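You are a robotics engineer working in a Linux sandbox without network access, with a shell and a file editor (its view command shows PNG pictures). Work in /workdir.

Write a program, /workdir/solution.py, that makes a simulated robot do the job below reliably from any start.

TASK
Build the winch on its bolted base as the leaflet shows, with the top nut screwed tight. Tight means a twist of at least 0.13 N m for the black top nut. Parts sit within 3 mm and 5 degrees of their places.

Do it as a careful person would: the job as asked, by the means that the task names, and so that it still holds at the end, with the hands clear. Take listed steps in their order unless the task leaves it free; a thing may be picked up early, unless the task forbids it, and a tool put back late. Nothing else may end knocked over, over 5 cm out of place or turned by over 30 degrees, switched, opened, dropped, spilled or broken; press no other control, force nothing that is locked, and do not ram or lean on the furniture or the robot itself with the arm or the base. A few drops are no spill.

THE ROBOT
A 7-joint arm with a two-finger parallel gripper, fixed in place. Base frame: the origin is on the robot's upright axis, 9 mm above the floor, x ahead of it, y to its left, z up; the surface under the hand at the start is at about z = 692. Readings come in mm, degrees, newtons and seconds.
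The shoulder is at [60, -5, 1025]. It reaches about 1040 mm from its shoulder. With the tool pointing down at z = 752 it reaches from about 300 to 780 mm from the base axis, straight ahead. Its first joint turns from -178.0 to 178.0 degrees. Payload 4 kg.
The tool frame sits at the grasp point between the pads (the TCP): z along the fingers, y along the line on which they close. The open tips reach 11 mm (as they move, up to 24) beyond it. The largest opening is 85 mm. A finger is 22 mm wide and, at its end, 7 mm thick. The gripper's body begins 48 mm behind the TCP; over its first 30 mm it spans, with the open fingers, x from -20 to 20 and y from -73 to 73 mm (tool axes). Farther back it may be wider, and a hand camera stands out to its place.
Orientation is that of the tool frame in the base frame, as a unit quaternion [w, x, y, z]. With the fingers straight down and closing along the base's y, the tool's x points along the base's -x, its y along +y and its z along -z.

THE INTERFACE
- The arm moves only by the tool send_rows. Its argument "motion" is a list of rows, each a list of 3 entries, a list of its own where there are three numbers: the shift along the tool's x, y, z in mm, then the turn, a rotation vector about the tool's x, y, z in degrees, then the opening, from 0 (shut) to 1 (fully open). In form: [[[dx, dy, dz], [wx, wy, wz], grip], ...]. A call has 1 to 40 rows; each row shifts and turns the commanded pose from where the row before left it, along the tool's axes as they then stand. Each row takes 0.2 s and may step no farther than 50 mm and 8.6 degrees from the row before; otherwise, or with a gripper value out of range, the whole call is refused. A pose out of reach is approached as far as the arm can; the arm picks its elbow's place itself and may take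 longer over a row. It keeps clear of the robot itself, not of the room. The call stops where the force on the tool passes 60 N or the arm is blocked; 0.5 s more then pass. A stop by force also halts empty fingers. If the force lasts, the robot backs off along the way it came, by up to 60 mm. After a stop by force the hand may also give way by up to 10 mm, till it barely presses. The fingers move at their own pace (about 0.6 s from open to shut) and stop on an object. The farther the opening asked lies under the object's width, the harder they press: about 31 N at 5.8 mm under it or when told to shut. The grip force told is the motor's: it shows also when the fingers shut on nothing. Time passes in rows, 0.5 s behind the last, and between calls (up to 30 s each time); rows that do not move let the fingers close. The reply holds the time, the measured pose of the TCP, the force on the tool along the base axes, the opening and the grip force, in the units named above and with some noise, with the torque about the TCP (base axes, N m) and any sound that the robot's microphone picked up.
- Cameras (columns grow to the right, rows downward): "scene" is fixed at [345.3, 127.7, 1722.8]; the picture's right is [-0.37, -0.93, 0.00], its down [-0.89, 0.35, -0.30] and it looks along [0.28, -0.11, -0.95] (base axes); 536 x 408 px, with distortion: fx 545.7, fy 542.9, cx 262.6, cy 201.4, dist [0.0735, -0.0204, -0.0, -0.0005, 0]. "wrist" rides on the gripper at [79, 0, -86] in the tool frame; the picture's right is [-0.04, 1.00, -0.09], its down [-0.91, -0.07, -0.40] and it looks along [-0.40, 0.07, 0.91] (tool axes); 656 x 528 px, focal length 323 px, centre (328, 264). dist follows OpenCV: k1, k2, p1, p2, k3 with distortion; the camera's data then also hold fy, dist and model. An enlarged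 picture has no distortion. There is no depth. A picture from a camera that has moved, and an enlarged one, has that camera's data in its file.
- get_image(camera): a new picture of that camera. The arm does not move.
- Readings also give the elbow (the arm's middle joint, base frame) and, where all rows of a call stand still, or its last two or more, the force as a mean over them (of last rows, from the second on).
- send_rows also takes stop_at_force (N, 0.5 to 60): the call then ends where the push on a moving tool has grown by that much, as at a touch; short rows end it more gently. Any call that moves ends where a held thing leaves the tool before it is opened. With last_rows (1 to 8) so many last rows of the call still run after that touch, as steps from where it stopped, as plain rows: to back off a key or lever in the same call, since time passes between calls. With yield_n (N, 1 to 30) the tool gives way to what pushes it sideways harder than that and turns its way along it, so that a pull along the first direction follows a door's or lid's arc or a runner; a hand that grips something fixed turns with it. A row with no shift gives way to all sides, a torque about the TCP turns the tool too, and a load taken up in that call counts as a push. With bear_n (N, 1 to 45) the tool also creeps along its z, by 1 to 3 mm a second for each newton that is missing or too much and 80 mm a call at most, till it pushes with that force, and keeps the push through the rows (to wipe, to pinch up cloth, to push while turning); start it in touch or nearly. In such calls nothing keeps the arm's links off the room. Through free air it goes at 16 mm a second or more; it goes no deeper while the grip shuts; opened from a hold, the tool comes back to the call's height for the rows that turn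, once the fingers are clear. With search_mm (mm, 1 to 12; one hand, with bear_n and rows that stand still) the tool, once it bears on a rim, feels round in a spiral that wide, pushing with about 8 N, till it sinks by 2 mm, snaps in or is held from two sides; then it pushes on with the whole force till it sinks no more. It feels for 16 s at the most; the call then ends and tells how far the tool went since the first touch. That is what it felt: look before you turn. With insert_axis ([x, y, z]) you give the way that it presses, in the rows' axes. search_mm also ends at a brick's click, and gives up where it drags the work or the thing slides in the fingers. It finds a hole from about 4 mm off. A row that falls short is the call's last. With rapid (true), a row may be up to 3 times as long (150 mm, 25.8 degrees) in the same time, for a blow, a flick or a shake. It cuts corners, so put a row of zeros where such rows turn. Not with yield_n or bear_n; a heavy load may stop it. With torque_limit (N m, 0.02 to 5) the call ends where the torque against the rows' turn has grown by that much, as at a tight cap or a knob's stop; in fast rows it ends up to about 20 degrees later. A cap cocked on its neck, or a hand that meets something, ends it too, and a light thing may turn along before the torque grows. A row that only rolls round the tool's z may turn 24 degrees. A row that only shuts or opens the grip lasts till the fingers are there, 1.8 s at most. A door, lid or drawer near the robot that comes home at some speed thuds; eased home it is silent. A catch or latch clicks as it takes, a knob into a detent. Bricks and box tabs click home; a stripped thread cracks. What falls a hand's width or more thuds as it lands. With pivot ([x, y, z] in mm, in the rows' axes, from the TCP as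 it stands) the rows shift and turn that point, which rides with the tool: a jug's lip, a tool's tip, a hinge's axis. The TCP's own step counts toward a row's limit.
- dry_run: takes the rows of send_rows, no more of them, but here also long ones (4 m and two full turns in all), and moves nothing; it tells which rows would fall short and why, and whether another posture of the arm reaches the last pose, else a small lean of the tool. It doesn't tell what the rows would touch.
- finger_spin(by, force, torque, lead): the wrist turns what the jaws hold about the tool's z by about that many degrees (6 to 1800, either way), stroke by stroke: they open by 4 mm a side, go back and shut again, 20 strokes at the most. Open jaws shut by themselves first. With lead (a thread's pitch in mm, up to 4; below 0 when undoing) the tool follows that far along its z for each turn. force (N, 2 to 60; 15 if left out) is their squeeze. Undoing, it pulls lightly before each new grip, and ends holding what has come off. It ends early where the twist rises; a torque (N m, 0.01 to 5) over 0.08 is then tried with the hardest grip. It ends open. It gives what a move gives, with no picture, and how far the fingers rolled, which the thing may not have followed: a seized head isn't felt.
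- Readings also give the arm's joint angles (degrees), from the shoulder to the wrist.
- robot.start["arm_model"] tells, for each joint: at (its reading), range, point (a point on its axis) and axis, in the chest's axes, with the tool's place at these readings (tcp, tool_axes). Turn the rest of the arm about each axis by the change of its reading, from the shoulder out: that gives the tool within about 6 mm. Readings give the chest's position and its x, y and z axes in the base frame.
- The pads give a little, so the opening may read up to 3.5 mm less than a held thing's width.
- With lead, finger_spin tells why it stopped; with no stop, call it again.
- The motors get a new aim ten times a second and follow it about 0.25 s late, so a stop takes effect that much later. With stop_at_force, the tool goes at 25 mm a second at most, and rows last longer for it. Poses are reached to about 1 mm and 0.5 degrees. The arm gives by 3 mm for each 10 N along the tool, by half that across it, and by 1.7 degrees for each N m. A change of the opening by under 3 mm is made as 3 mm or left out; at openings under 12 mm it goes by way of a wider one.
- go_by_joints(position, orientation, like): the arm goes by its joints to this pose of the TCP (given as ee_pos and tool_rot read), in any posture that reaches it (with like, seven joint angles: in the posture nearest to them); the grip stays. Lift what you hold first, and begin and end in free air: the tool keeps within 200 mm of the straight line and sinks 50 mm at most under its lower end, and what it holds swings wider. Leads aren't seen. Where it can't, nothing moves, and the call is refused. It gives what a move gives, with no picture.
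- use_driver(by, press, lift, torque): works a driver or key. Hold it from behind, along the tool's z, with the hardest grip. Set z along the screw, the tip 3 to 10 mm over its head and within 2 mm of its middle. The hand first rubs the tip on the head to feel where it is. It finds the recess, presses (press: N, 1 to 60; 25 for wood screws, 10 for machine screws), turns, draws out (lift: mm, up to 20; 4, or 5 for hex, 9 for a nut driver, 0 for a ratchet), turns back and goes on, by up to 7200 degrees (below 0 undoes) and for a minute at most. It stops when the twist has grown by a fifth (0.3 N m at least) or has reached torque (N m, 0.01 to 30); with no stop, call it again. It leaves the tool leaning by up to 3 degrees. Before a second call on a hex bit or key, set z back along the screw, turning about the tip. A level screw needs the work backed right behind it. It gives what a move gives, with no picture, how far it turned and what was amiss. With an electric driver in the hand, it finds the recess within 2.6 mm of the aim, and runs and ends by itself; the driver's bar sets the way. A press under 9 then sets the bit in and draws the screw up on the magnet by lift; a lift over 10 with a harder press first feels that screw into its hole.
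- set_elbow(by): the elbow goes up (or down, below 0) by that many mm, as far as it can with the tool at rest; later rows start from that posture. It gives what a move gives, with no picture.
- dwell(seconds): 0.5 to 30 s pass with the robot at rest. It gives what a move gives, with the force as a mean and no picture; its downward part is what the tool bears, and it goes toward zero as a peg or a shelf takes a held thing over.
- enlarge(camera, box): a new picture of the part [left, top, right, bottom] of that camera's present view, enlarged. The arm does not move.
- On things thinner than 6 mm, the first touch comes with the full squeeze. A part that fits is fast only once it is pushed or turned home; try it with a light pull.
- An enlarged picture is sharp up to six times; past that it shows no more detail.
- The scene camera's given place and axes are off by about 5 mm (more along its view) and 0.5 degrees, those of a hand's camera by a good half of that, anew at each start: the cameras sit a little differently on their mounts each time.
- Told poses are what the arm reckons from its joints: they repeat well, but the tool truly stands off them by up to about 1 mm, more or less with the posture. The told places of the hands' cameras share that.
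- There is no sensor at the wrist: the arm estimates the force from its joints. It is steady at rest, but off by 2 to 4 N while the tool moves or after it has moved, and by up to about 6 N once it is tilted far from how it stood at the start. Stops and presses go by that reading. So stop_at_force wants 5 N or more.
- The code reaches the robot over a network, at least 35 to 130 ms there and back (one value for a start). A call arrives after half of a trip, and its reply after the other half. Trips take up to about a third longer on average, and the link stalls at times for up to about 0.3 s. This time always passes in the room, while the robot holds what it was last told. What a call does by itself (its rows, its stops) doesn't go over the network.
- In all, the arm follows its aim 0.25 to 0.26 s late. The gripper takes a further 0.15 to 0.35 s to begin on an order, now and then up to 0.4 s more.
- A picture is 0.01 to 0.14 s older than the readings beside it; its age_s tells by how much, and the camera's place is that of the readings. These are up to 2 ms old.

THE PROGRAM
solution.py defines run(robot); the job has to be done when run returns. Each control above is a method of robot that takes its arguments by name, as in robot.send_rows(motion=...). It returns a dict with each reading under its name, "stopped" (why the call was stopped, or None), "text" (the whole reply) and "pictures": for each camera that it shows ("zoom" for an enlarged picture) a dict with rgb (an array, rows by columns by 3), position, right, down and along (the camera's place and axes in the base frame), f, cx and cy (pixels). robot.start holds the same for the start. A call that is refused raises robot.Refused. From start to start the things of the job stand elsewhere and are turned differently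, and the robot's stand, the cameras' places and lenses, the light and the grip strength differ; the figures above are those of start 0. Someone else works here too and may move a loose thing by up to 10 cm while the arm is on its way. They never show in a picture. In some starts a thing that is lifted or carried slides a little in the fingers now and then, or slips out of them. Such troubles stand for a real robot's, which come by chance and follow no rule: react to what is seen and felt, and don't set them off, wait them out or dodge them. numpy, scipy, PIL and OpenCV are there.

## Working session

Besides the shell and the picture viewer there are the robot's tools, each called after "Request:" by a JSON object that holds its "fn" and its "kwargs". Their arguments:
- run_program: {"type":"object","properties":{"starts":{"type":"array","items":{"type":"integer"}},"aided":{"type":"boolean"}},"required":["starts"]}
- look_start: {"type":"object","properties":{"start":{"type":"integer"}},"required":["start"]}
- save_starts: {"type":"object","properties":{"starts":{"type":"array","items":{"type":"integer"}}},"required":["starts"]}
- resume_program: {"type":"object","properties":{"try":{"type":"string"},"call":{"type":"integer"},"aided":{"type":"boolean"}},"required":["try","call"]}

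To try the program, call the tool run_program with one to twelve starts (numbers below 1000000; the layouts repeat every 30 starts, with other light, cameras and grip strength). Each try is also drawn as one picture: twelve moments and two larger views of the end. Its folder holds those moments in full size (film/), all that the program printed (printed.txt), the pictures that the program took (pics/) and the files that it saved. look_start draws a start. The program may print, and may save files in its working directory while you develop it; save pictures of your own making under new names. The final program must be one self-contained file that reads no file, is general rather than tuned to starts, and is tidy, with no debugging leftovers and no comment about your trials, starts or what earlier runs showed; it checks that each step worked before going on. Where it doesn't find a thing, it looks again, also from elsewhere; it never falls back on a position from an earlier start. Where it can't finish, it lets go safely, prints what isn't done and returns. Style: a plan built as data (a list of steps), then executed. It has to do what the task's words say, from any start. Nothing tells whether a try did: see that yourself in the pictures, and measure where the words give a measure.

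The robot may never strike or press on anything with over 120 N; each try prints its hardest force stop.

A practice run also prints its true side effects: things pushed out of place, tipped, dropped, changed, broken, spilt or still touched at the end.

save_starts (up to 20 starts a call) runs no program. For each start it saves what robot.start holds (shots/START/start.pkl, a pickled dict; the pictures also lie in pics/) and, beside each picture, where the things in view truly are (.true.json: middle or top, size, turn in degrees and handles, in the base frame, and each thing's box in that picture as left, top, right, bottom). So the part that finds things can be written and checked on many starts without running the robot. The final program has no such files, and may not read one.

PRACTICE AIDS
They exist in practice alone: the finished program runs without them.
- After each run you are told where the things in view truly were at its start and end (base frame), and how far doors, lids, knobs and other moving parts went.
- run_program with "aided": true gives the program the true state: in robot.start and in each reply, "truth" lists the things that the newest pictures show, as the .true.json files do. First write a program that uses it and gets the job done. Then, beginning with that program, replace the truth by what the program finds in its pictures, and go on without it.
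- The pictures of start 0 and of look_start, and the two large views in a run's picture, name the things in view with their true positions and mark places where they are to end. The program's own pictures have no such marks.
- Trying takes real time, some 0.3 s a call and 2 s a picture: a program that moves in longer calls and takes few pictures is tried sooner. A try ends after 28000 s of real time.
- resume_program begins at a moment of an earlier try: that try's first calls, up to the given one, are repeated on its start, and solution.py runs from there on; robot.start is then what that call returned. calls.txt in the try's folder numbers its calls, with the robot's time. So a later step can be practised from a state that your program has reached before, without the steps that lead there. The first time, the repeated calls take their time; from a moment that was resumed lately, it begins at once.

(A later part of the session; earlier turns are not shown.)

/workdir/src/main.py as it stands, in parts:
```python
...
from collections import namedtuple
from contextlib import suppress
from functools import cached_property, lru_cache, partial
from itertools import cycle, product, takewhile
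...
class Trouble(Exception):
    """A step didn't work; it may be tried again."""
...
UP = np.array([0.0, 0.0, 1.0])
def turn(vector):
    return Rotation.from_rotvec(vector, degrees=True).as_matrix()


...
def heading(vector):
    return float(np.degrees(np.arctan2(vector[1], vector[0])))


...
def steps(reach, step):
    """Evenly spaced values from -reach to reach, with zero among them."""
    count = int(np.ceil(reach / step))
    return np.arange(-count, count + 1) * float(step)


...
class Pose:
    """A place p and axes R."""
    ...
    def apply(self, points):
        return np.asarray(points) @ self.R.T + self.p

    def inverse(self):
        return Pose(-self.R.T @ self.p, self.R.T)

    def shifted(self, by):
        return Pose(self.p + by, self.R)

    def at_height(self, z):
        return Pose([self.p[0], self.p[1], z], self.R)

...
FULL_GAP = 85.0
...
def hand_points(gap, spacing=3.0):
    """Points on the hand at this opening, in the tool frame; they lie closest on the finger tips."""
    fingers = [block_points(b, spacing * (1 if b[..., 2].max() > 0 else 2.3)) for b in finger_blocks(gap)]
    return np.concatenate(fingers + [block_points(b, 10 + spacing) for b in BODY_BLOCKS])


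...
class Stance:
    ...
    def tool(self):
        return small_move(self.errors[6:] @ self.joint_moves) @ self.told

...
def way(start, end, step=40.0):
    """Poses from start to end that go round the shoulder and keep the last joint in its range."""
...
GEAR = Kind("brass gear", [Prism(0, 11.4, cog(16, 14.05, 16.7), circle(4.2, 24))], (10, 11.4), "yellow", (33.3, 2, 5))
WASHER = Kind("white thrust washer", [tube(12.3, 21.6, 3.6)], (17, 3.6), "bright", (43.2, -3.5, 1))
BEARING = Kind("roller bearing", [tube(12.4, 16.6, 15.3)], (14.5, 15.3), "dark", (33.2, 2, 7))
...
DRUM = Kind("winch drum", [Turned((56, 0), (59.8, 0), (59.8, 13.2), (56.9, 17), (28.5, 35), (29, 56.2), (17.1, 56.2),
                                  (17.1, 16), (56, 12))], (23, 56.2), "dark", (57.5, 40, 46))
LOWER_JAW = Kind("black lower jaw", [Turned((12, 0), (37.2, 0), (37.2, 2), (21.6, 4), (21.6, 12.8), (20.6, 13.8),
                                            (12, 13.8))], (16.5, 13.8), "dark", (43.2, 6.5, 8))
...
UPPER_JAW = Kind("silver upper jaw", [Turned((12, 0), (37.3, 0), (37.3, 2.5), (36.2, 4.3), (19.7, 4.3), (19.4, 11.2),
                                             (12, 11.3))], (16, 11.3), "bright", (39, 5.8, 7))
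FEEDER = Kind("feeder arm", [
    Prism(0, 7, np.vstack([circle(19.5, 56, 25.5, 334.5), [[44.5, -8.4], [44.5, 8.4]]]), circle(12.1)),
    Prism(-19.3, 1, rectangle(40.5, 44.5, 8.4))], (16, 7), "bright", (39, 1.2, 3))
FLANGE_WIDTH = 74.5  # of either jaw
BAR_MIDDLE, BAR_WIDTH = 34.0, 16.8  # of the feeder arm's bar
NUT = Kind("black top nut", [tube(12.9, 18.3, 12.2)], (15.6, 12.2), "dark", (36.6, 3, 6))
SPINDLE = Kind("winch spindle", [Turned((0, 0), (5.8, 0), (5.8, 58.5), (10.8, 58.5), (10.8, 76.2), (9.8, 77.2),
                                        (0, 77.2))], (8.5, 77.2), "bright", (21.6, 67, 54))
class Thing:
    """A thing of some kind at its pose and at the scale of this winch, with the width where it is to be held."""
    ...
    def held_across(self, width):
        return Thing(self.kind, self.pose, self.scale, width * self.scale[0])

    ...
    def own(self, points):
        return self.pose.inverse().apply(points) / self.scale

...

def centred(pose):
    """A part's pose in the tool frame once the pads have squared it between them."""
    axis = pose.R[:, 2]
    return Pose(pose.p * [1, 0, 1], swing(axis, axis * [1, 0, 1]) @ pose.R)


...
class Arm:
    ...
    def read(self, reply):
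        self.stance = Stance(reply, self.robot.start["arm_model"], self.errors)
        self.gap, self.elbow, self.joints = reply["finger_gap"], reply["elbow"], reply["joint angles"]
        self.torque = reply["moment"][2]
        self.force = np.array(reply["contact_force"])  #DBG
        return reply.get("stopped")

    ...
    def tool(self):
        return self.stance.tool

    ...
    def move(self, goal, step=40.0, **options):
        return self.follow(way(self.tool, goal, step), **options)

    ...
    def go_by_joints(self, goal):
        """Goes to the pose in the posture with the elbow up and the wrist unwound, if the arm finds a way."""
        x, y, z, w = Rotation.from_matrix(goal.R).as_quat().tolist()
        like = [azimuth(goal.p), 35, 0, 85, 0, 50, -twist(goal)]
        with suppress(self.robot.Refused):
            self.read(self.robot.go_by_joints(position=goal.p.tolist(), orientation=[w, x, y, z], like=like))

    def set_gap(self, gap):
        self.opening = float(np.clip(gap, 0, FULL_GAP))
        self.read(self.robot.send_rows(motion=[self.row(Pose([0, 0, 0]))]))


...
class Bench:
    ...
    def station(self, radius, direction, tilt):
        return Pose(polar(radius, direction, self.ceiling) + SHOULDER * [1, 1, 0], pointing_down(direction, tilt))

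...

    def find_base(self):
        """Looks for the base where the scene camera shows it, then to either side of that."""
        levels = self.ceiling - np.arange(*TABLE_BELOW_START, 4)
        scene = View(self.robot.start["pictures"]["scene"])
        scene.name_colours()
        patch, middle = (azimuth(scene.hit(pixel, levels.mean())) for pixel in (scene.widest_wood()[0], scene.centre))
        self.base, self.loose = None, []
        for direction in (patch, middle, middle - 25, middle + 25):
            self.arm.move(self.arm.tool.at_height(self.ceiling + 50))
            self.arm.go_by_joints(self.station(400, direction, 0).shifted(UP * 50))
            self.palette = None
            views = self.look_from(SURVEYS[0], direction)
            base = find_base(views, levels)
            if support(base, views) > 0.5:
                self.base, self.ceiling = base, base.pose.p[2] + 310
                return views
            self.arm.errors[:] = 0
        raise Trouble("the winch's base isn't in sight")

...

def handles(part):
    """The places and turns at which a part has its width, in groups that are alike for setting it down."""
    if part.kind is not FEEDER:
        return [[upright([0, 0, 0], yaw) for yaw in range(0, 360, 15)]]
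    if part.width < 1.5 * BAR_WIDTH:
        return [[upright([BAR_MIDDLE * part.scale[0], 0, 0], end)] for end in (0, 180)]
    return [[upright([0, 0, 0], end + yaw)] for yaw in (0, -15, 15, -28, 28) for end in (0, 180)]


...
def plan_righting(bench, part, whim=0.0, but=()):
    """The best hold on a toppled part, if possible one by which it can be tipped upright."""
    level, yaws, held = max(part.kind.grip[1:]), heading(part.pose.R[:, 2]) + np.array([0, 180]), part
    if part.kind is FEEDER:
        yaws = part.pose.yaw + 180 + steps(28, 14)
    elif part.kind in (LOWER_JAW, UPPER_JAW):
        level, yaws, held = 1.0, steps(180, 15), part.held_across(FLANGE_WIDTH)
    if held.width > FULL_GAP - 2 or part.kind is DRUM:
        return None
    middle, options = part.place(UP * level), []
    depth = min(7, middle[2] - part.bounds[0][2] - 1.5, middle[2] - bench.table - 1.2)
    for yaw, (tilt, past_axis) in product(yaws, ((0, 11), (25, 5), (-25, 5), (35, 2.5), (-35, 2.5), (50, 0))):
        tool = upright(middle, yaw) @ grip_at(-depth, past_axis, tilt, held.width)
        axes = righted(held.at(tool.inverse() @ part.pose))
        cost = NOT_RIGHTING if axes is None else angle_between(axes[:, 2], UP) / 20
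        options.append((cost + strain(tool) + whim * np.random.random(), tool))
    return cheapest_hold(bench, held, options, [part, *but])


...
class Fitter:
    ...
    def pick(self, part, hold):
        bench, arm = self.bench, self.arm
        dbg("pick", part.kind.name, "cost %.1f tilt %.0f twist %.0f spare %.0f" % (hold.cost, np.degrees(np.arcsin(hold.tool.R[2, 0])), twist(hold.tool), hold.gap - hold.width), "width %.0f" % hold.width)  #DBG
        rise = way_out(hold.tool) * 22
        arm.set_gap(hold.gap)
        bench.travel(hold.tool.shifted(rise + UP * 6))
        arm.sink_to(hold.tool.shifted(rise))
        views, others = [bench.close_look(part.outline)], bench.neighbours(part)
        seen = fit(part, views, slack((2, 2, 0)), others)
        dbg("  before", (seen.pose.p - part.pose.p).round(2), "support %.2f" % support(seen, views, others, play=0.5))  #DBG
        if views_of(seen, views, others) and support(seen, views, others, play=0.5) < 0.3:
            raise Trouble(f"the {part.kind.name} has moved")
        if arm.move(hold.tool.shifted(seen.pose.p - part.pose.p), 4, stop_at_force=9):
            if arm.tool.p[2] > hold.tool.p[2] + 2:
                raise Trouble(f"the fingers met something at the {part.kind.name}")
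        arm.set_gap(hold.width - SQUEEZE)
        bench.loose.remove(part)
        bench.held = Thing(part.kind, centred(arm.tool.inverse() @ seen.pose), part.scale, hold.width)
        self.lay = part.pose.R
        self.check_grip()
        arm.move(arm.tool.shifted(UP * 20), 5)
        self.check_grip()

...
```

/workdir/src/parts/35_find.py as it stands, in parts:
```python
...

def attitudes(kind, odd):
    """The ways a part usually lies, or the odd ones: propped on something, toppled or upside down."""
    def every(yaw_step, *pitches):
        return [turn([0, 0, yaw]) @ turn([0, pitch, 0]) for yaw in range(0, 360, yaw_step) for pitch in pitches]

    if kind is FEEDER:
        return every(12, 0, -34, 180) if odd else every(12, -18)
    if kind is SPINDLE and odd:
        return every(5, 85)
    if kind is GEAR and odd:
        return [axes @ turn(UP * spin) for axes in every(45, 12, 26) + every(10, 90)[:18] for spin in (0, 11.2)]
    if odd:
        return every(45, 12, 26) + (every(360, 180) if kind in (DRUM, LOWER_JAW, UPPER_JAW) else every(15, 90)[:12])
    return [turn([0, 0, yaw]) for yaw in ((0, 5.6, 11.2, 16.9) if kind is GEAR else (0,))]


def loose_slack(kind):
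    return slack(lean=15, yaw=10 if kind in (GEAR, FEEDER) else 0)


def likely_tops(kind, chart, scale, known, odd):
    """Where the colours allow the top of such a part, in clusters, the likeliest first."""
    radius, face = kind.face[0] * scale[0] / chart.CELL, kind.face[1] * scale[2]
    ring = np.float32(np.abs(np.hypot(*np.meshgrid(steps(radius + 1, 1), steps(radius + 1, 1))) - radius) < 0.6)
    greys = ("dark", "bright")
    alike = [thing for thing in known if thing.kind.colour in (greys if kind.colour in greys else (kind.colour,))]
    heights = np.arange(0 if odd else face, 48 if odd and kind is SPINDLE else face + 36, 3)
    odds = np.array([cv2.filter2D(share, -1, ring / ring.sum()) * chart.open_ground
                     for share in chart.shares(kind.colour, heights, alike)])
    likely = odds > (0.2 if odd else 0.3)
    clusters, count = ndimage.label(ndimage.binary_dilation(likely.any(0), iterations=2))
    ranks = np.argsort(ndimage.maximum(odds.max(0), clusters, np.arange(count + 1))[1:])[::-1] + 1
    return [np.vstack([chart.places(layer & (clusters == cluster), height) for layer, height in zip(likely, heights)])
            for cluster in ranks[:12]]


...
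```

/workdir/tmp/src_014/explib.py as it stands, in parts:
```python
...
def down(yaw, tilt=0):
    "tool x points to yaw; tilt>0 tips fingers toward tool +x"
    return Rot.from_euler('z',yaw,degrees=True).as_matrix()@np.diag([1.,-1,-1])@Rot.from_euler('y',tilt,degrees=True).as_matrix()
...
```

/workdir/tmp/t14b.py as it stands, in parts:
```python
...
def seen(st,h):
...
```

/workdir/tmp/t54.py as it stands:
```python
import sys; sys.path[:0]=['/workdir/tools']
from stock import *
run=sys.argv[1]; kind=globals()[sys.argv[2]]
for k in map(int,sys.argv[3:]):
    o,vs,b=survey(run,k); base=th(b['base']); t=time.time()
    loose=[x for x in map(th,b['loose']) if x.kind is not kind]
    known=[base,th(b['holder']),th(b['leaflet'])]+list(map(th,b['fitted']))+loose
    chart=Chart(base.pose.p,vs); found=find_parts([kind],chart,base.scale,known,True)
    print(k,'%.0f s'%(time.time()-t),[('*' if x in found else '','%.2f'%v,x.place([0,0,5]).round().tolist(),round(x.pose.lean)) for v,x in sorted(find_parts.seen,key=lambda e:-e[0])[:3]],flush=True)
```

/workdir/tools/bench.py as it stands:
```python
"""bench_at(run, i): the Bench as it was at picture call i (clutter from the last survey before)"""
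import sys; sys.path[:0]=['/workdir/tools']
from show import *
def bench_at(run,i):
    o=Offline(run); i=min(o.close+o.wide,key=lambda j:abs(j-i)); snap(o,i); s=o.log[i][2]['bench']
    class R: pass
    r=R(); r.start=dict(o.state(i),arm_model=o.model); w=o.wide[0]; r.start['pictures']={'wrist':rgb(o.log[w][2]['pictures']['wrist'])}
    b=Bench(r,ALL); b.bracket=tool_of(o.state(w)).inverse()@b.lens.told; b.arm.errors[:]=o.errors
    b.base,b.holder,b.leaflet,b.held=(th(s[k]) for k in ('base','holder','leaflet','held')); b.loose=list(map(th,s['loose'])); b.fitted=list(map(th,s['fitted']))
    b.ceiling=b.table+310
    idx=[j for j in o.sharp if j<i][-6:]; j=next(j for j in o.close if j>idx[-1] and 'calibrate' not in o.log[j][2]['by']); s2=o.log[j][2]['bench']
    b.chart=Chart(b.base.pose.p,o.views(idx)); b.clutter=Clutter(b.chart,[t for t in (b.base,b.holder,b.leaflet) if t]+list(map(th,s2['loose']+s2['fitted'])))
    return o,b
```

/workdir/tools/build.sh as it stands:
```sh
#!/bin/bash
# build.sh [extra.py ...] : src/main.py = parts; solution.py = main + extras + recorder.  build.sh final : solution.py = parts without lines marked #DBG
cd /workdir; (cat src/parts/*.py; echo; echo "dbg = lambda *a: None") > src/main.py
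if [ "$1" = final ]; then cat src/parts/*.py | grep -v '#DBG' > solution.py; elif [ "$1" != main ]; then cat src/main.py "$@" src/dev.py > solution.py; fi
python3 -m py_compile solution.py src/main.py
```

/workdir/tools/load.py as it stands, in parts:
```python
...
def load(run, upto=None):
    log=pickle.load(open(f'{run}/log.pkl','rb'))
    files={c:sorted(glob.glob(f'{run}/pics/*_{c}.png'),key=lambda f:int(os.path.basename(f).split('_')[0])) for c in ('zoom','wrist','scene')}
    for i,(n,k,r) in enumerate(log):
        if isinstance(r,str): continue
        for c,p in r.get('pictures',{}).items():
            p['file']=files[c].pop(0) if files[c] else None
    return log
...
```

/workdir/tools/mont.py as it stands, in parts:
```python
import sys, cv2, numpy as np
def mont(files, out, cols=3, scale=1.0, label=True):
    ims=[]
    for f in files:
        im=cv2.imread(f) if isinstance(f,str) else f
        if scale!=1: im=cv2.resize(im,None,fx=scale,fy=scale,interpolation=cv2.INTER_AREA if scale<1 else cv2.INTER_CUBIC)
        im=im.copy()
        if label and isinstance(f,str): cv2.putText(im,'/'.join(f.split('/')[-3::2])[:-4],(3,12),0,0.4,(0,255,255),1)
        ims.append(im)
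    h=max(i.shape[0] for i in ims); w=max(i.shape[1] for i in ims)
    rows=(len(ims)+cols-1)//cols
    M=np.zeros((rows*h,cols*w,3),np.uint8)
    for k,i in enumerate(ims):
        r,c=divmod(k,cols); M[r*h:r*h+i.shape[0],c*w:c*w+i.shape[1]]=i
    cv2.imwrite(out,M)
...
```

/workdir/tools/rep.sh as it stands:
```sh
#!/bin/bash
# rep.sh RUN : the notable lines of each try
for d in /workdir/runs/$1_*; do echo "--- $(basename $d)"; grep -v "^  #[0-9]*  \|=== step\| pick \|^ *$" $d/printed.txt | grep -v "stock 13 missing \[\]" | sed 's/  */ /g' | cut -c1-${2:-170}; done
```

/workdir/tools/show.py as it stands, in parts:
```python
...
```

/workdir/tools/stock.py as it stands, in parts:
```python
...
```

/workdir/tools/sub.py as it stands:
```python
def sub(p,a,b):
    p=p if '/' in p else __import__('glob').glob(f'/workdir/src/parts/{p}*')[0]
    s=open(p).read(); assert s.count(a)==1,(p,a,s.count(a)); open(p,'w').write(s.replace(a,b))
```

```bash
cd /workdir; ls -d runs/031*; ls runs/031_start32 2>/dev/null; free -m; df -h /workdir /tmp | cat; dmesg 2>/dev/null | tail -3; tools/rep.sh 031 130 | grep -v "left the tool" | head -150
```

```text
runs/031_start32
runs/031_start37
runs/031_start40
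runs/031_start42
runs/031_start44
runs/031_start51
pics
printed.txt
solution.py
               total        used        free      shared  buff/cache   available
Mem:            3983         378        3168          13         708        3605
Swap:              0           0           0
Filesystem      Size  Used Avail Use% Mounted on
/dev/vda        252G  9.8G   72G  12% /
/dev/vda        252G  9.8G   72G  12% /
--- 031_start32
 #2 REFUSED go_by_joints it found no way there; nothing moved
 #4 ['out of reach, approached as far as the arm can: row 6 (row 6: joint 6, 7 at its end (1 is at the shoulder); short by 7.0 mm 
 #9 ['out of reach, approached as far as the arm can: row 1 (row 1: joint 6, 7 at its end (1 is at the shoulder); short by 10.0 mm
 #14 ['out of reach, approached as far as the arm can: row 1 (row 1: joint 6, 7 at its end (1 is at the shoulder); short by 6.0 mm
 #19 ['out of reach, approached as far as the arm can: row 1 (row 1: joint 6, 7 at its end (1 is at the shoulder); short by 3.0 mm
 #24 ['out of reach, approached as far as the arm can: row 1 (row 1: joint 6, 7 at its end (1 is at the shoulder); short by 14.0 m
 #29 ['out of reach, approached as far as the arm can: row 1 (row 1: joint 6, 7 at its end (1 is at the shoulder); short by 20.0 m
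 #33 stock 9 missing ['brass gear', 'roller bearing', 'winch drum', 'winch spindle']
 #34 ['out of reach, approached as far as the arm can: row 10 (row 10: joint 6, 7 at its end (1 is at the shoulder); short by 10.0
 #34 unwind [-133.5, -57.8, -62.6, 89.6, -54.8, 117.4, -175.2] the arm fell short
 #35 ['out of reach, approached as far as the arm can: row 3 (row 3: joint 6, 7 at its end (1 is at the shoulder); short by 8.0 mm
 #36 ['out of reach, approached as far as the arm can: row 3 (row 3: joint 6, 7 at its end (1 is at the shoulder); short by 13.0 m
 #36 unwound [-133.5, -57.9, -62.6, 89.9, -54.9, 117.3, -175.5]
find the base and the parts: the hand didn't arrive: the arm fell short
 #71 stock 12 missing ['black lower jaw']
 #93 base [605.9 132.7 747.6] [0.962 0.962 1.038] yaw -86.0
 #93 stock 12 missing ['black lower jaw']
put a gear on the left pin: the brass gear has moved
 #188 ['heard: thud']
 #189 DROP brass gear [-18. 46. 173.]
 #232 park brass gear
 #252 parked lean 0 low 0.1
 #290 ['heard: thud']
 #291 DROP brass gear [-20. 23. 183.]
 #330 stock 12 missing []
 #369 DROP white thrust washer [ -5. -5. 178.]
 #409 stock 11 missing []
 #452 DROP roller bearing [-27. 26. 167.]
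 #492 stock 10 missing []
 #534 DROP blue spacer [-103. 78. 111.]
 #573 stock 9 missing []
 #614 DROP roller bearing [ -8. -2. 244.]
 #652 stock 8 missing []
 #692 DROP winch drum [ 59. 281. 163.]
 #730 stock 7 missing []
 #769 DROP black lower jaw [108. 138. 102.]
 #807 stock 6 missing []
 #837 park feeder arm
 #852 DROP feeder arm [-72. 193. 84.]
 #887 stock 4 missing ['feeder arm']
 #918 stock 5 missing []
 #956 ['heard: thud']
 #957 DROP silver upper jaw [ 84. -91. 151.]
 #995 stock 4 missing []
 #1024 park feeder arm
 #1039 DROP feeder arm [-88. 186. 43.]
 #1077 stock 2 missing ['feeder arm']
 #1109 stock 3 missing []
 #1114 park feeder arm
 #1136 parked lean 76 low 25.4
 #1168 stock 2 missing ['feeder arm']
 #1199 stock 2 missing ['feeder arm']
--- 031_start37
 #33 stock 12 missing ['winch drum']
 #59 base [567.3 42.5 745.3] [1.042 1.042 1.107] yaw -88.9
 #59 stock 12 missing ['winch drum']
 #106 ['heard: thud']
 #107 DROP brass gear [ 59. -59. 159.]
 #185 ['heard: thud']
 #186 DROP brass gear [ -3. -46. 196.]
 #225 stock 11 missing ['winch spindle']
 #256 stock 12 missing []
 #296 ['heard: thud']
 #297 DROP white thrust washer [-19. -62. 164.]
 #336 stock 11 missing []
put on the thrust washer: the white thrust washer isn't in the fingers
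 #386 stock 11 missing []
 #391 moved ['red stripper ring']
 #391 park red stripper ring
 #411 parked lean 0 low 0.7
put on the thrust washer: the white thrust washer isn't in the fingers
 #462 stock 11 missing []
 #515 stock 11 missing []
 #556 DROP roller bearing [-35. 108. 125.]
 #595 stock 10 missing []
 #635 ['heard: thud']
 #636 DROP blue spacer [ -8. -0. 216.]
 #674 stock 9 missing []
 #715 DROP roller bearing [-32. 115. 97.]
 #753 stock 8 missing []
 #799 DROP winch drum [ 43. 333. 112.]
 #837 stock 6 missing ['winch drum']
 #868 stock 7 missing []
 #907 DROP black lower jaw [ 39. 69. 162.]
 #945 stock 5 missing ['black lower jaw']
 #976 stock 6 missing []
 #981 park black lower jaw
 #1037 stock 5 missing ['black lower jaw']
 #1068 stock 6 missing []
 #1073 park black lower jaw
 #1095 parked lean 75 low 5.7
 #1127 stock 6 missing []
 #1167 DROP red stripper ring [-16. 29. 193.]
 #1206 stock 5 missing []
 #1246 DROP silver upper jaw [ -0. 0. 168.]
 #1286 stock 3 missing ['silver upper jaw']
--- 031_start40
 #60 base [574.6 -78.8 733.2] [1.049 1.049 0.963] yaw -97.3
 #74 ['heard: thud']
 #75 DROP brass gear [ 9. 92. 160.]
 #144 park winch drum
 #159 DROP winch drum [-69. 272. 103.]
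 #193 stock 11 missing ['roller bearing']
 #225 stock 11 missing ['roller bearing']
 #265 DROP white thrust washer [ -4. 4. 143.]
 #304 stock 9 missing ['roller bearing']
 #335 stock 9 missing ['roller bearing']
 #340 park winch drum
 #392 stock 9 missing ['roller bearing']
 #424 stock 9 missing ['roller bearing']
 #438 ['heard: thud']
 #439 DROP roller bearing [ -9. 2. 200.]
 #477 stock 8 missing ['roller bearing', 'roller bearing']
 #508 stock 8 missing ['roller bearing', 'roller bearing']
 #540 stock 8 missing ['roller bearing', 'roller bearing']
 #571 stock 8 missing ['roller bearing', 'roller bearing']
put on the lower bearing: the roller bearing can't be found
 #610 stock 8 missing ['roller bearing', 'roller bearing']
 #641 stock 8 missing ['roller bearing', 'roller bearing']
 #673 stock 8 missing ['roller bearing', 'roller bearing']
 #704 stock 8 missing ['roller bearing', 'roller bearing']
put on the lower bearing: the roller bearing can't be found
 #742 stock 8 missing ['roller bearing', 'roller bearing']
 #774 stock 8 missing ['roller bearing', 'roller bearing']
 #806 stock 8 missing ['roller bearing', 'roller bearing']
 #837 stock 8 missing ['roller bearing', 'roller bearing']
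put on the lower bearing: the roller bearing can't be found
 #875 stock 8 missing ['roller bearing', 'roller bearing']
 #907 stock 8 missing ['roller bearing', 'roller bearing']
 #939 stock 8 missing ['roller bearing', 'roller bearing']
 #971 stock 8 missing ['roller bearing', 'roller bearing']
put on the lower bearing: the roller bearing can't be found
Not done: put on the lower bearing; put on the spacer; put on the upper bearing; put on the drum; put on the lower jaw; put on the
real 1412 s, cpu 480 s 
--- 031_start42
 #55 base [644.7 -60.7 709.1] [1.03 1.03 1.098] yaw -102.4
 #70 DROP brass gear [ 44. 119. 59.]
put a gear on the right pin: the brass gear isn't in the fingers
 #184 stock 12 missing []
 #199 ['heard: thud']
 #200 DROP brass gear [ -7. -42. 262.]
 #239 stock 12 missing []
 #279 DROP white thrust washer [ -6. -3. 184.]
 #318 stock 11 missing []
 #357 DROP roller bearing [-10. 0. 199.]
 #395 stock 9 missing []
 #410 DROP blue spacer [ 97. -53. 101.]
 #448 stock 9 missing []
 #487 DROP roller bearing [ -9. -0. 166.]
```

```bash
cd /workdir; for s in 44 51; do echo "--- $s"; grep -v "=== step\|^ *$\|merits\|before\| held \| lower " runs/031_start$s/printed.txt | sed 's/  */ /g' | cut -c1-130 | tail -$([ $s = 44 ] && echo 32 || echo 48); done
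```

```text
--- 44
 #266 fit brass gear [0.99 0.99 0.99 0.99] 0 [624.4, -165.4, 822.2] lean 0.0
 #266 seat [-0.5 -0.1 -1. ] lean 0.0 yaw 8.2
 #271 fit hrust washer [0.99 0.99 0.99 0.99] 0 [528.9, -279.3, 822.1] lean 0.0
 #271 pick white thrust washer cost 1.8 tilt 35 twist 1 spare 14 width 44
 #281 DROP white thrust washer [ -5. 5. 173.]
 #288 fit hrust washer [0.28 0.28 0.31 0.4 ] 0 [630.2, -127.9, 834.9] lean 0.0
 #321 stock 11 missing []
 #326 fit hrust washer [0.99 0.99 0.98 0.98] 0 [445.9, -21.1, 801.9] lean 0.0
 #326 park white thrust washer
 #331 fit hrust washer [0.98 0.98 0.98 0.98] 0 [446.0, -21.1, 801.9] lean 0.0
put on the thrust washer: the white thrust washer can't be got at
 #366 stock 11 missing []
 #371 fit hrust washer [0.97 0.97 0.97 0.97] 0 [445.9, -21.0, 802.3] lean 0.0
 #371 park white thrust washer
 #376 fit hrust washer [0.98 0.98 0.98 0.98] 0 [445.9, -21.2, 802.0] lean 0.0
put on the thrust washer: the white thrust washer can't be got at
 #410 stock 11 missing []
 #415 fit hrust washer [0.98 0.98 0.98 0.98] 0 [446.0, -21.2, 802.3] lean 0.0
 #415 park white thrust washer
 #420 fit hrust washer [0.97 0.97 0.98 0.98] 0 [445.8, -21.2, 802.2] lean 0.0
put on the thrust washer: the white thrust washer can't be got at
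 #454 stock 11 missing []
 #459 fit hrust washer [0.98 0.98 0.98 0.98] 0 [445.8, -21.0, 802.0] lean 0.0
 #459 park white thrust washer
 #464 fit hrust washer [0.98 0.98 0.98 0.98] 0 [445.8, -20.9, 802.0] lean 0.0
put on the thrust washer: the white thrust washer can't be got at
 #498 stock 11 missing []
 #503 fit hrust washer [0.97 0.97 0.97 0.98] 0 [445.8, -21.1, 802.3] lean 0.0
 #503 park white thrust washer
 #508 fit hrust washer [0.98 0.98 0.98 0.98] 0 [445.8, -21.1, 802.1] lean 0.0
put on the thrust washer: the white thrust washer can't be got at
real 848 s, cpu 263 s 
--- 51
 #598 fit ller bearing [0.52 0.43] 0 [702.1, 101.3, 768.6] lean 96.4
 #598 pick roller bearing cost 5.6 tilt -45 twist 66 spare 14 width 32
 #608 fit ller bearing [0.78 0.78 0.99 0.99] 2 [672.7, 34.7, 866.9] lean 4.9
 #617 fit ller bearing [0.94 0.94 0.94 0.95] 1 [671.8, 34.7, 799.9] lean 0.0
 #617 seat [-0.2 0.1 0.2] lean 0.0 yaw 0.0
 #622 fit winch drum [0.78 0.78 0.77 0.77] 0 [780.4, 246.3, 741.3] lean 0.0
 #622 pick winch drum cost 0.3 tilt 12 twist -4 spare 14 width 56
 #632 DROP winch drum [ -4. 0. 221.]
 #638 fit winch drum [0.82 0.82 0.82 0.83] 0 [671.1, 34.4, 760.8] lean 0.0
 #638 seat [ 0.1 -0.5 0.1] lean 0.0 yaw 0.0
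 #670 stock 6 missing []
 #723 stock 6 missing []
 #747 seat [-0.4 0.3 0.1] lean 0.0 yaw 0.0
 #752 fit tripper ring [0.79 0.79 0.78 0.78] 0 [780.8, 107.7, 740.7] lean 0.0
 #752 pick red stripper ring cost 0.3 tilt 12 twist 7 spare 14 width 52
 #762 DROP red stripper ring [ 35. 22. 176.]
 #768 fit tripper ring [0.22 0.22 0.21 0.21] 0 [672.5, 35.1, 815.7] lean 0.0
 #800 stock 4 missing ['red stripper ring']
 #831 stock 4 missing ['red stripper ring']
 #863 stock 4 missing ['red stripper ring']
 #894 stock 4 missing ['red stripper ring']
put on the stripper ring: the red stripper ring can't be found
 #900 fit tripper ring [0.24 0.24 0.26 0.2 ] 0 [672.5, 34.9, 815.3] lean 0.0
 #932 stock 4 missing ['red stripper ring']
 #963 stock 4 missing ['red stripper ring']
 #995 stock 4 missing ['red stripper ring']
 #1026 stock 4 missing ['red stripper ring']
put on the stripper ring: the red stripper ring can't be found
 #1032 fit tripper ring [0.21 0.21 0.25 0.18] 0 [672.6, 35.0, 815.4] lean 0.0
 #1064 stock 4 missing ['red stripper ring']
 #1095 stock 4 missing ['red stripper ring']
 #1127 stock 4 missing ['red stripper ring']
 #1158 stock 4 missing ['red stripper ring']
put on the stripper ring: the red stripper ring can't be found
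 #1164 fit tripper ring [0.21 0.17 0.24 0.17] 0 [672.5, 35.1, 815.6] lean 0.0
 #1196 stock 4 missing ['red stripper ring']
 #1228 stock 4 missing ['red stripper ring']
 #1260 stock 4 missing ['red stripper ring']
 #1292 stock 4 missing ['red stripper ring']
put on the stripper ring: the red stripper ring can't be found
 #1298 fit tripper ring [0.21 0.18 0.26 0.2 ] 0 [672.7, 34.9, 815.4] lean 0.0
 #1330 stock 4 missing ['red stripper ring']
 #1361 stock 4 missing ['red stripper ring']
 #1393 stock 4 missing ['red stripper ring']
 #1424 stock 4 missing ['red stripper ring']
put on the stripper ring: the red stripper ring can't be found
Not done: put on the stripper ring; put on the upper jaw; put on the feeder arm; start the top nut; screw the top nut tight; put i
real 1472 s, cpu 310 s 
```

```bash
cd /workdir && python3 - <<'E'
import pickle,glob
for d in sorted(glob.glob('runs/0[123]*_start*')):
    try: l=pickle.load(open(d+'/log.pkl','rb'))
    except Exception: continue
    if len(l)>3 and l[2][0]=='go_by_joints' and (int(d.split('start')[1])%30==2 or d[5:8] in('020','024','030') or isinstance(l[2][2],str)):
        print(d[5:],[round(x) for x in l[0][2]['ee_pos']],[round(x) for x in l[0][2]['joint angles']],[round(x) for x in l[2][1]['position']], l[2][2] if isinstance(l[2][2],str) else [round(x) for x in l[2][2]['joint angles']])
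E
head -20 runs/031_start32/printed.txt | cut -c1-200 | sed 's/  */ /g' | head -4
```

```text
012_start2 [454, -70, 1077] [20, 14, 39, 88, -9, 82, -160] [344, 187, 1127] [32, 4, -1, 88, 0, 89, 0]
020_start12 [458, 52, 1110] [-41, 34, -87, 80, 34, 97, 139] [454, -70, 1160] [-11, 12, -2, 72, 0, 96, 0]
020_start13 [363, -282, 1046] [-37, 15, 7, 89, -2, 76, -135] [458, -39, 1096] [-7, 12, -2, 84, 1, 84, -1]
020_start14 [471, 245, 1098] [18, 24, -20, 68, 8, 89, 143] [453, -74, 1148] [-9, 12, 2, 74, 0, 94, 1]
020_start15 [530, -12, 1010] [-38, 40, -68, 82, 36, 83, 151] [458, 39, 1060] [4, 13, -1, 89, 0, 78, 0]
020_start16 [419, -57, 1135] [32, 8, 48, 84, -6, 91, -164] [427, 160, 1185] [25, 12, 3, 67, 0, 101, 0]
020_start17 [411, -257, 957] [-22, 22, 20, 96, -8, 62, -136] [447, -102, 1007] [-25, 16, -12, 96, 4, 69, -4]
024_start16 [419, -57, 1135] [32, 8, 48, 84, -6, 91, -164] [427, 160, 1185] [25, 12, 3, 67, 0, 101, 0]
024_start18 [459, 36, 1072] [-44, 41, -94, 86, 41, 95, 133] [459, -27, 1122] [-5, 12, -2, 79, 0, 89, 0]
024_start19 [546, -1, 976] [-33, 41, -61, 82, 36, 78, 151] [436, 136, 1026] [19, 14, -1, 94, 0, 72, 0]
024_start20 [379, -260, 1180] [-31, 14, 12, 66, -3, 100, -138] [460, -16, 1230] [-3, 14, 0, 56, 0, 110, 0]
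024_start21 [398, 318, 1120] [44, 21, 1, 67, 0, 92, 137] [460, -12, 1170] [0, 12, 2, 70, -1, 98, 1]
024_start22 [458, -41, 1047] [121, -45, 81, 93, 44, 94, 140] [448, 96, 1097] [16, 12, 3, 84, 0, 85, 1]
030_start33 [450, -95, 1117] [13, 13, 35, 81, -7, 89, -158] [457, -49, 1167] [-6, 12, 2, 70, 0, 97, 0]
030_start35 [389, 380, 983] [50, 29, 1, 80, 0, 71, 131] [460, 18, 1033] [3, 14, 1, 93, 0, 73, 1]
030_start39 [517, -213, 977] [-5, 32, 33, 81, -18, 73, -140] [457, 47, 1027] [5, 14, -2, 94, 1, 72, -1]
030_start46 [136, 426, 1096] [81, 16, 1, 78, 0, 86, 101] [420, 173, 1146] [26, 12, 1, 75, 0, 93, 1]
030_start48 [458, -32, 1034] [124, -49, 77, 95, 48, 96, 135] [460, -6, 1084] [0, 12, 1, 86, 0, 82, 0]
030_start49 [478, -171, 1052] [8, 23, 46, 82, -17, 81, -142] [435, 140, 1102] [20, 12, 0, 83, 0, 85, 0]
 #0 === step 0 find the base and the parts attempt 0
 #2 REFUSED go_by_joints it found no way there; nothing moved
 #4 ['out of reach, approached as far as the arm can: row 6 (row 6: joint 6, 7 at its end (1 is at the shoulder); short by 7.0 mm and 5.0 degrees)']
 #9 ['out of reach, approached as far as the arm can: row 1 (row 1: joint 6, 7 at its end (1 is at the shoulder); short by 10.0 mm and 6.0 degrees)']
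```

```bash
cd /workdir && export OMP_NUM_THREADS=1 OPENBLAS_NUM_THREADS=1; grep " base " runs/031_start44/printed.txt | tail -1; awk '/#336 /,/#530 /' runs/031_start37/printed.txt | grep -v "merits\|===" | sed 's/  */ /g' | cut -c1-130 | head -32; ls runs/031_start32/pics | grep png | tail -3; python3 tools/show.py 031_start51 766p 768p 773p 803p 2>&1 | tail -3; cp tmp/a.png tmp/b.png; python3 tools/mont.py tmp/a.png 6 0.35 $(ls runs/031_start32/pics/*.png | sort -V | tail -24)
```

```text
  #54 base [ 630.  -128.   802.9] [1.028 1.028 1.07 ] yaw -98.3
 #336 stock 11 missing []
 #341 fit hrust washer [0.91 0.91 0.92 0.92] 0 [577.1, -93.9, 745.3] lean 0.0
 #341 pick white thrust washer cost 2.6 tilt 35 twist -5 spare 14 width 45
 #346 before [ 0.1 -0.27 0. ] support 0.79
put on the thrust washer: the white thrust washer isn't in the fingers
 #354 fit hrust washer [0.29 0.29 0.29 0.4 ] 0 [567.3, 42.6, 779.6] lean 0.0
 #386 stock 11 missing []
 #391 moved ['red stripper ring']
 #391 fit hrust washer [0.92 0.92 0.92 0.92] 0 [584.1, -96.9, 745.1] lean 0.0
 #391 park red stripper ring
 #396 fit tripper ring [0.24 0.79 0.24 0.79] 1 [625.3, -123.4, 745.2] lean 0.0
 #396 pick red stripper ring cost 0.9 tilt 0 twist -33 spare 14 width 55
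 #401 before [-0.2 0.23 0. ] support 0.80
 #406 fit tripper ring [0.69 0.69 0.75 0.75] 0 [376.8, 231.7, 761.8] lean 0.2
 #406 held [ 0.1 -0.3 1. ] [-0. 0. -0.]
 #409 lower [ 0.1 -0.2 0.7] [ 0.7 -1.8 7.4] gap -0.3 
 #411 parked lean 0 low 0.7
 #416 fit hrust washer [0.89 0.89 0.9 0.9 ] 0 [584.0, -96.7, 745.1] lean 0.0
 #416 pick white thrust washer cost 2.5 tilt 35 twist -5 spare 14 width 45
 #421 before [-0.14 -0.12 0. ] support 0.83
put on the thrust washer: the white thrust washer isn't in the fingers
 #429 fit hrust washer [0.29 0.29 0.27 0.34] 0 [567.3, 42.8, 779.8] lean 0.0
 #462 stock 11 missing []
 #467 fit hrust washer [0.95 0.95 0.95 0.95] 0 [588.1, -104.2, 744.8] lean 0.0
 #467 pick white thrust washer cost 2.5 tilt 35 twist -19 spare 14 width 45
 #472 before [-0.05 -0.02 0. ] support 0.80
 #476 ['heard: thud', 'stopped in row 14: the held thing left the tool; the commanded pose is now the measured one']
put on the thrust washer: the hand didn't arrive: stopped in row 14: the held thing left the tool; the commanded pose is now the m
 #482 fit hrust washer [0.27 0.27 0.29 0.42] 3 [565.0, 42.6, 780.3] lean 31.6
 #515 stock 11 missing []
 #520 fit hrust washer [0.88 0.88] 0 [549.1, -98.7, 754.8] lean 25.1
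 #520 pick white thrust washer cost 2.4 tilt 10 twist 42 spare 14 width 45
993_zoom.png
995_zoom.png
996_wrist.png
```

View /workdir/tmp/b.png

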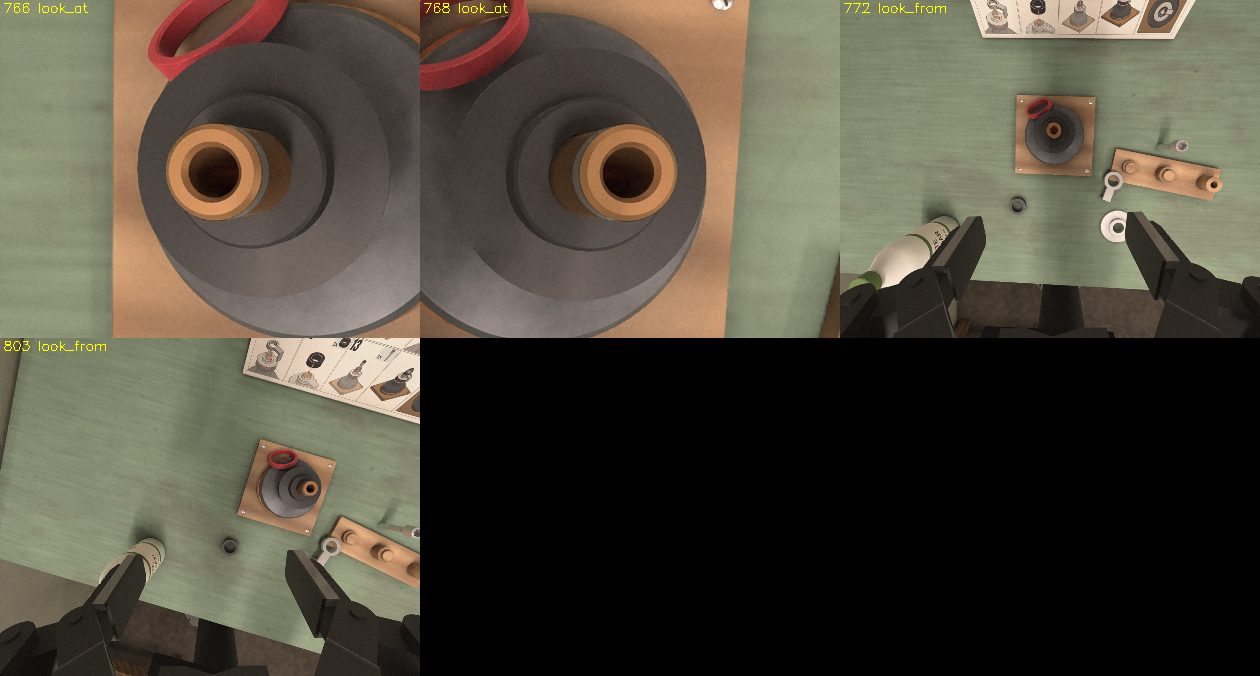

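View /workdir/tmp/a.png

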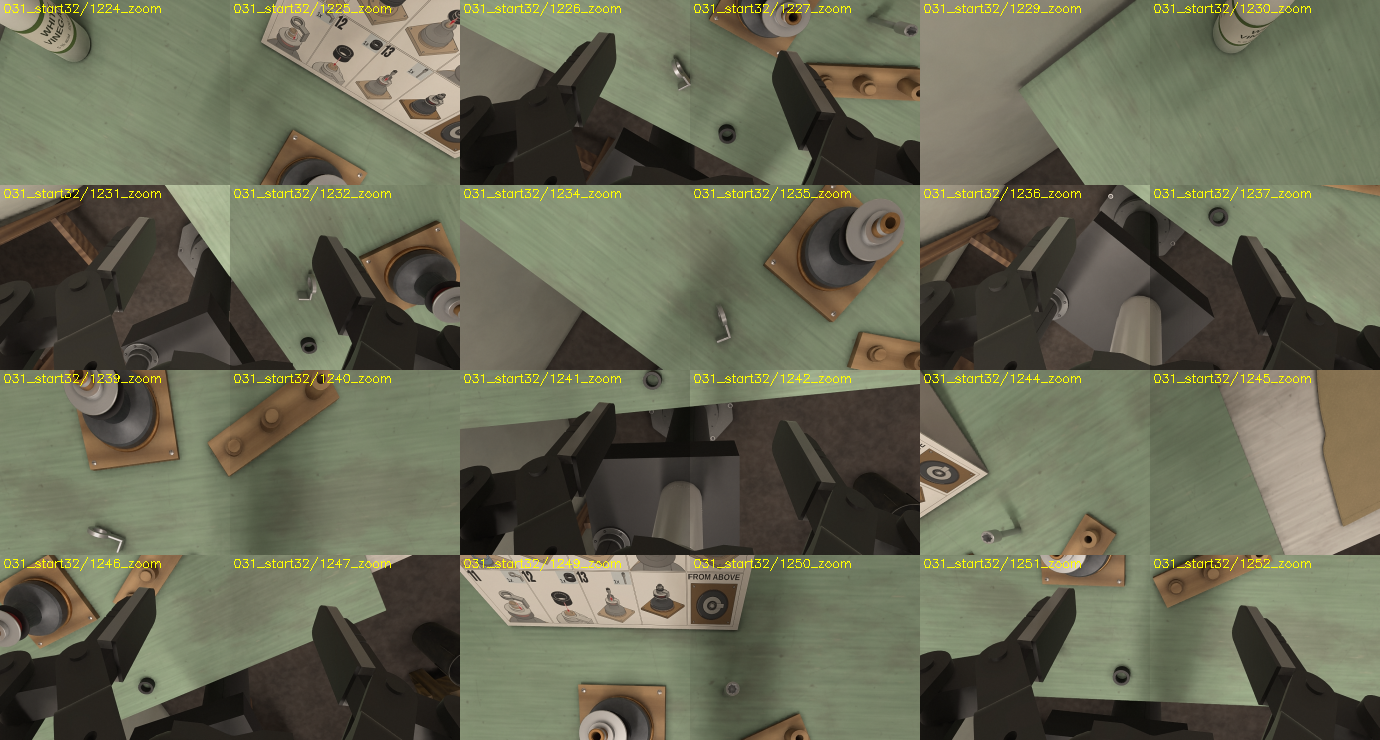

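```bash
cd /workdir; cat > tmp/t56.py <<'E'
import glob,re
for d in sorted(glob.glob('runs/0[123]*_start*')):
    L=open(d+'/printed.txt').read().split('\n'); z0=None
    for i,l in enumerate(L):
        m=re.search(r' base \[([^\]]*)\]',l)
        if m: z0=float(m.group(1).split()[2])
        if 'pick white' in l and z0:
            f=re.search(r', ([\d.]+)\] lean ([\d.]+)',L[i-1])
            if f and float(f.group(1))-z0<15:
                nxt=' '.join(L[i+1:i+6]); print(d[5:],'z %.1f'%(float(f.group(1))-z0),'lean',f.group(2),re.search(r'tilt \S+',l).group(0),'FAIL' if "isn't in" in nxt or 'left the' in nxt else (re.search(r'held \[[^\]]*\] \[[^\]]*\]',nxt) or [''])[0])
E
python3 tmp/t56.py
```

```text
018_start1 z -0.1 lean 0.0 tilt 35 held [ 0.1  0.5 -0.5] [0. 0. 0.]
018_start4 z 6.3 lean 19.4 tilt 16 held [ 0.2 -0.5 -1.1] [ 0.  0. -0.]
031_start32 z 0.0 lean 0.0 tilt 35 held [ 0.4 -0.5 -0.9] [-0.  0. -0.]
031_start37 z 0.0 lean 0.0 tilt 35 FAIL
031_start37 z -0.2 lean 0.0 tilt 35 FAIL
031_start37 z -0.5 lean 0.0 tilt 35 FAIL
031_start37 z 9.5 lean 25.1 tilt 10 held [-0.2  0.1 -0.9] [ 0.  0. -0.]
031_start42 z 3.0 lean 7.7 tilt 28 held [-0.1 -0.1 -0.9] [ 0. -0.  0.]
```

```bash
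cd /workdir && cat > tmp/e3.py <<'E'
import sys; sys.path.insert(0,'/workdir/tools')
from sub import sub
s=open('src/parts/35_find.py').read()
a=s.index('def attitudes('); b=s.index('def loose_slack(')
s=s[:a]+'''def attitudes(kind, odd):
    """The ways a part usually lies, or the odd ones: propped on something, toppled or upside down."""
    def every(yaw_step, *pitches, then=([0, 0, 0],)):
        return [turn([0, 0, yaw]) @ turn([0, pitch, 0]) @ turn(last)
                for yaw, pitch, last in product(range(0, 360, yaw_step), pitches, then) if pitch != 90 or yaw < 180]

    if kind is FEEDER:
        return every(12, 0, -34, 180) + every(10, 14, then=([90, 0, 0], [-90, 0, 0])) if odd else every(12, -18)
    if not odd:
        return [turn([0, 0, yaw]) for yaw in ((0, 5.6, 11.2, 16.9) if kind is GEAR else (0,))]
    if kind is SPINDLE:
        return every(5, 85)
    if kind is GEAR:
        return every(40, 14, 30, 50, then=(0 * UP, 11.2 * UP)) + every(10, 90, then=(0 * UP, 11.2 * UP))
    toppled = every(360, 180) if kind in (DRUM, LOWER_JAW, UPPER_JAW) else every(15, 90)
    return every(45, 12, 26) + every(20, 45, 67) + toppled


'''+s[b:]
open('src/parts/35_find.py','w').write(s)
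sub('35','48 if odd and kind is SPINDLE else face + 36, 3)','48 if odd and kind is SPINDLE else face + 36 + 9 * odd, 3)')
# feeder on its side
sub('20','''BAR_MIDDLE, BAR_WIDTH = 34.0, 16.8  # of the feeder arm's bar
''','''BAR_MIDDLE, BAR_WIDTH = 34.0, 16.8  # of the feeder arm's bar
FEEDER_MIDDLE, FEEDER_LENGTH = 12.5, 64.0
''')
sub('60','''    level, yaws, held = max(part.kind.grip[1:]), heading(part.pose.R[:, 2]) + np.array([0, 180]), part
    if part.kind is FEEDER:
        yaws = part.pose.yaw + 180 + steps(28, 14)
    elif part.kind in (LOWER_JAW, UPPER_JAW):
        level, yaws, held = 1.0, steps(180, 15), part.held_across(FLANGE_WIDTH)
    if held.width > FULL_GAP - 2 or part.kind is DRUM:
        return None
    middle, options = part.place(UP * level), []
''','''    place, yaws, held = UP * max(part.kind.grip[1:]), heading(part.pose.R[:, 2]) + np.array([0, 180]), part
    if part.kind is FEEDER and abs(part.pose.R[2, 1]) > 0.7:
        place, held = [FEEDER_MIDDLE, 0, 3], part.held_across(FEEDER_LENGTH)
    elif part.kind is FEEDER:
        yaws = part.pose.yaw + 180 + steps(28, 14)
    elif part.kind in (LOWER_JAW, UPPER_JAW):
        place, yaws, held = UP, steps(180, 15), part.held_across(FLANGE_WIDTH)
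    if held.width > FULL_GAP - 2 or part.kind is DRUM:
        return None
    middle, options = part.place(place), []
''')
E
python3 tmp/e3.py && tools/build.sh main; export OMP_NUM_THREADS=1 OPENBLAS_NUM_THREADS=1; timeout 500 /usr/bin/time -v python3 tmp/t54.py 031_start51 RED_RING 12 13 14 15 2>&1 | grep -v "^\s" ; cat tmp/t44.py | head -40
```

```text
timeout: failed to run command ‘/usr/bin/time’: No such file or directory
import sys; sys.path[:0]=['/workdir/tools']
from bench import *
o,b=bench_at('024_start16',534); part=b.loose[0]; t=time.time(); p=plan_shove(b,part); print('shove',p and (p[0].p-b.table*UP,p[1].p-p[0].p),time.time()-t)
rng=np.random.default_rng(1)
for run,i in (('024_start18',300),('024_start20',150)):
  o,b=bench_at(run,i); print(run,b.table)
  for kind,lean in ((SPINDLE,85.5),(BEARING,90),(NUT,90),(FEEDER,180),(LOWER_JAW,180),(UPPER_JAW,180)):
    res=[]
    for _ in range(10):
        while True:
            pl=b.chart.places(b.chart.table); pl=pl[rng.integers(len(pl))]
            if length(pl-b.base.pose.p)<330 and b.distance(pl[None]+UP*5,far=80)[0]>50: break
        r=Thing(kind,Pose([0,0,0],turn([0,0,rng.uniform(0,360)])@turn([0,lean,0])),b.base.scale); part=r.at(r.pose.shifted(pl-r.top*[1,1,0]-UP*r.bounds[0][2])); s=''
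        for n in range(4):
            hold=plan_removal(b,part,n)
            if not hold: s+='X'; break
            held=Thing(kind,centred(hold.tool.inverse()@part.pose),part.scale,hold.width)
            for k,poses in enumerate(ways_to_rest(b,held,part.pose.R)):
                h=plan_setting(b,held,poses)
                if h: break
            s+=str(k) if h else 'N'
            if k<2 or not h: break
            part=Thing(kind,h.tool@held.pose,part.scale)
        res.append(s)
    print(kind.name,res,flush=True)
```

```bash
cd /workdir && cat > tmp/e4.py <<'E'
import sys; sys.path.insert(0,'/workdir/tools')
from sub import sub
sub('35','''def centred(pose):
    """A part's pose in the tool frame once the pads have squared it between them."""
    axis = pose.R[:, 2]
    return Pose(pose.p * [1, 0, 1], swing''','''def centred(pose, planned):
    """A part's pose in the tool frame once the pads have squared it between them."""
    axis = pose.R[:, 2]
    return Pose([pose.p[0], planned.p[1], pose.p[2]], swing''')
sub('70','''        if arm.move(hold.tool.shifted(seen.pose.p - part.pose.p), 4, stop_at_force=9):
            if arm.tool.p[2] > hold.tool.p[2] + 2:
                raise Trouble(f"the fingers met something at the {part.kind.name}")
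''','''        goal = hold.tool.shifted(seen.pose.p - part.pose.p - UP * grazing_depth(part, hold))
        if arm.move(goal, 4, stop_at_force=9) and arm.tool.p[2] > hold.tool.p[2] + 2:
            raise Trouble(f"the fingers met something at the {part.kind.name}")
''')
sub('70','''        bench.held = Thing(part.kind, centred(arm.tool.inverse() @ seen.pose), part.scale, hold.width)
        self.lay = part.pose.R
''','''        pose = centred(arm.tool.inverse() @ seen.pose, hold.tool.inverse() @ part.pose)
        bench.held, self.lay = Thing(part.kind, pose, part.scale, hold.width), part.pose.R
''')
sub('60','''def handles(part):''','''def grazing_depth(part, hold):
    """How much deeper than planned the finger tips go: the washer is so thin that they must reach its underside."""
    tips = part.own(hold.tool.apply(hand_points(round(hold.width))))[:, 2].min()
    return max(tips + 0.3, 0) if part.kind is WASHER and part.pose.lean < 30 else 0.0


def handles(part):''')
sub('20','(43.2, -3.5, 1))','(43.2, -3.8, 2.4))')
sub('50','''            self.arm.move(self.arm.tool.at_height(self.ceiling + 50))
            self.arm.go_by_joints(self.station(400, direction, 0).shifted(UP * 50))
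''','''            self.unfold(direction)
''')
sub('50','''    def find_base(self):''','''    def unfold(self, direction):
        """Brings the arm, high over the table, from whatever posture into the usual one."""
        stations = [self.station(radius, direction + aside, tilt).shifted(UP * 50)
                    for aside, (radius, tilt) in product((0, -25, 25), ((400, 0), (500, 18)))]
        for start in (self.arm.tool.at_height(self.ceiling + 50), stations[1]):
            self.arm.move(start)
            if any(map(self.arm.go_by_joints, stations)):
                break

    def find_base(self):''')
sub('40','''the wrist unwound, if the arm finds a way."""''','''the wrist unwound. Returns whether there was a way."""''')
sub('40','''        with suppress(self.robot.Refused):
            self.read(self.robot.go_by_joints(position=goal.p.tolist(), orientation=[w, x, y, z], like=like))
''','''        try:
            self.read(self.robot.go_by_joints(position=goal.p.tolist(), orientation=[w, x, y, z], like=like))
        except self.robot.Refused:
            return False
        return True
''')
sub('00','from contextlib import suppress\n','')
sub('tmp/t44.py','centred(hold.tool.inverse()@part.pose)','centred(*[hold.tool.inverse()@part.pose]*2)')
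E
python3 tmp/e4.py && tools/build.sh main; grep -n suppress src/parts/*; export OMP_NUM_THREADS=1 OPENBLAS_NUM_THREADS=1; echo "import resource; print('rss',resource.getrusage(0).ru_maxrss//1024)" >> tmp/t54.py; (timeout 500 python3 tmp/t54.py 031_start51 RED_RING 12 13 > tmp/o1.txt 2>&1 & timeout 500 python3 tmp/t54.py 030_start49 GEAR 1 2 > tmp/o2.txt 2>&1; wait); cat tmp/o1.txt tmp/o2.txt
```

```text
12 3 s [('*', '0.43', [726.0, 67.0, 770.0], 49), ('', '0.12', [752.0, 82.0, 749.0], 67)]
13 2 s [('*', '0.61', [723.0, 66.0, 775.0], 49), ('', '0.21', [746.0, 74.0, 768.0], 75)]
rss 450
1 35 s [('*', '0.71', [533.0, 398.0, 691.0], 90), ('', '0.35', [513.0, 175.0, 690.0], 11), ('', '0.27', [590.0, 185.0, 689.0], 4)]
2 35 s [('*', '0.68', [533.0, 397.0, 692.0], 90), ('', '0.29', [547.0, 390.0, 688.0], 94), ('', '0.28', [590.0, 184.0, 690.0], 3)]
rss 408
```

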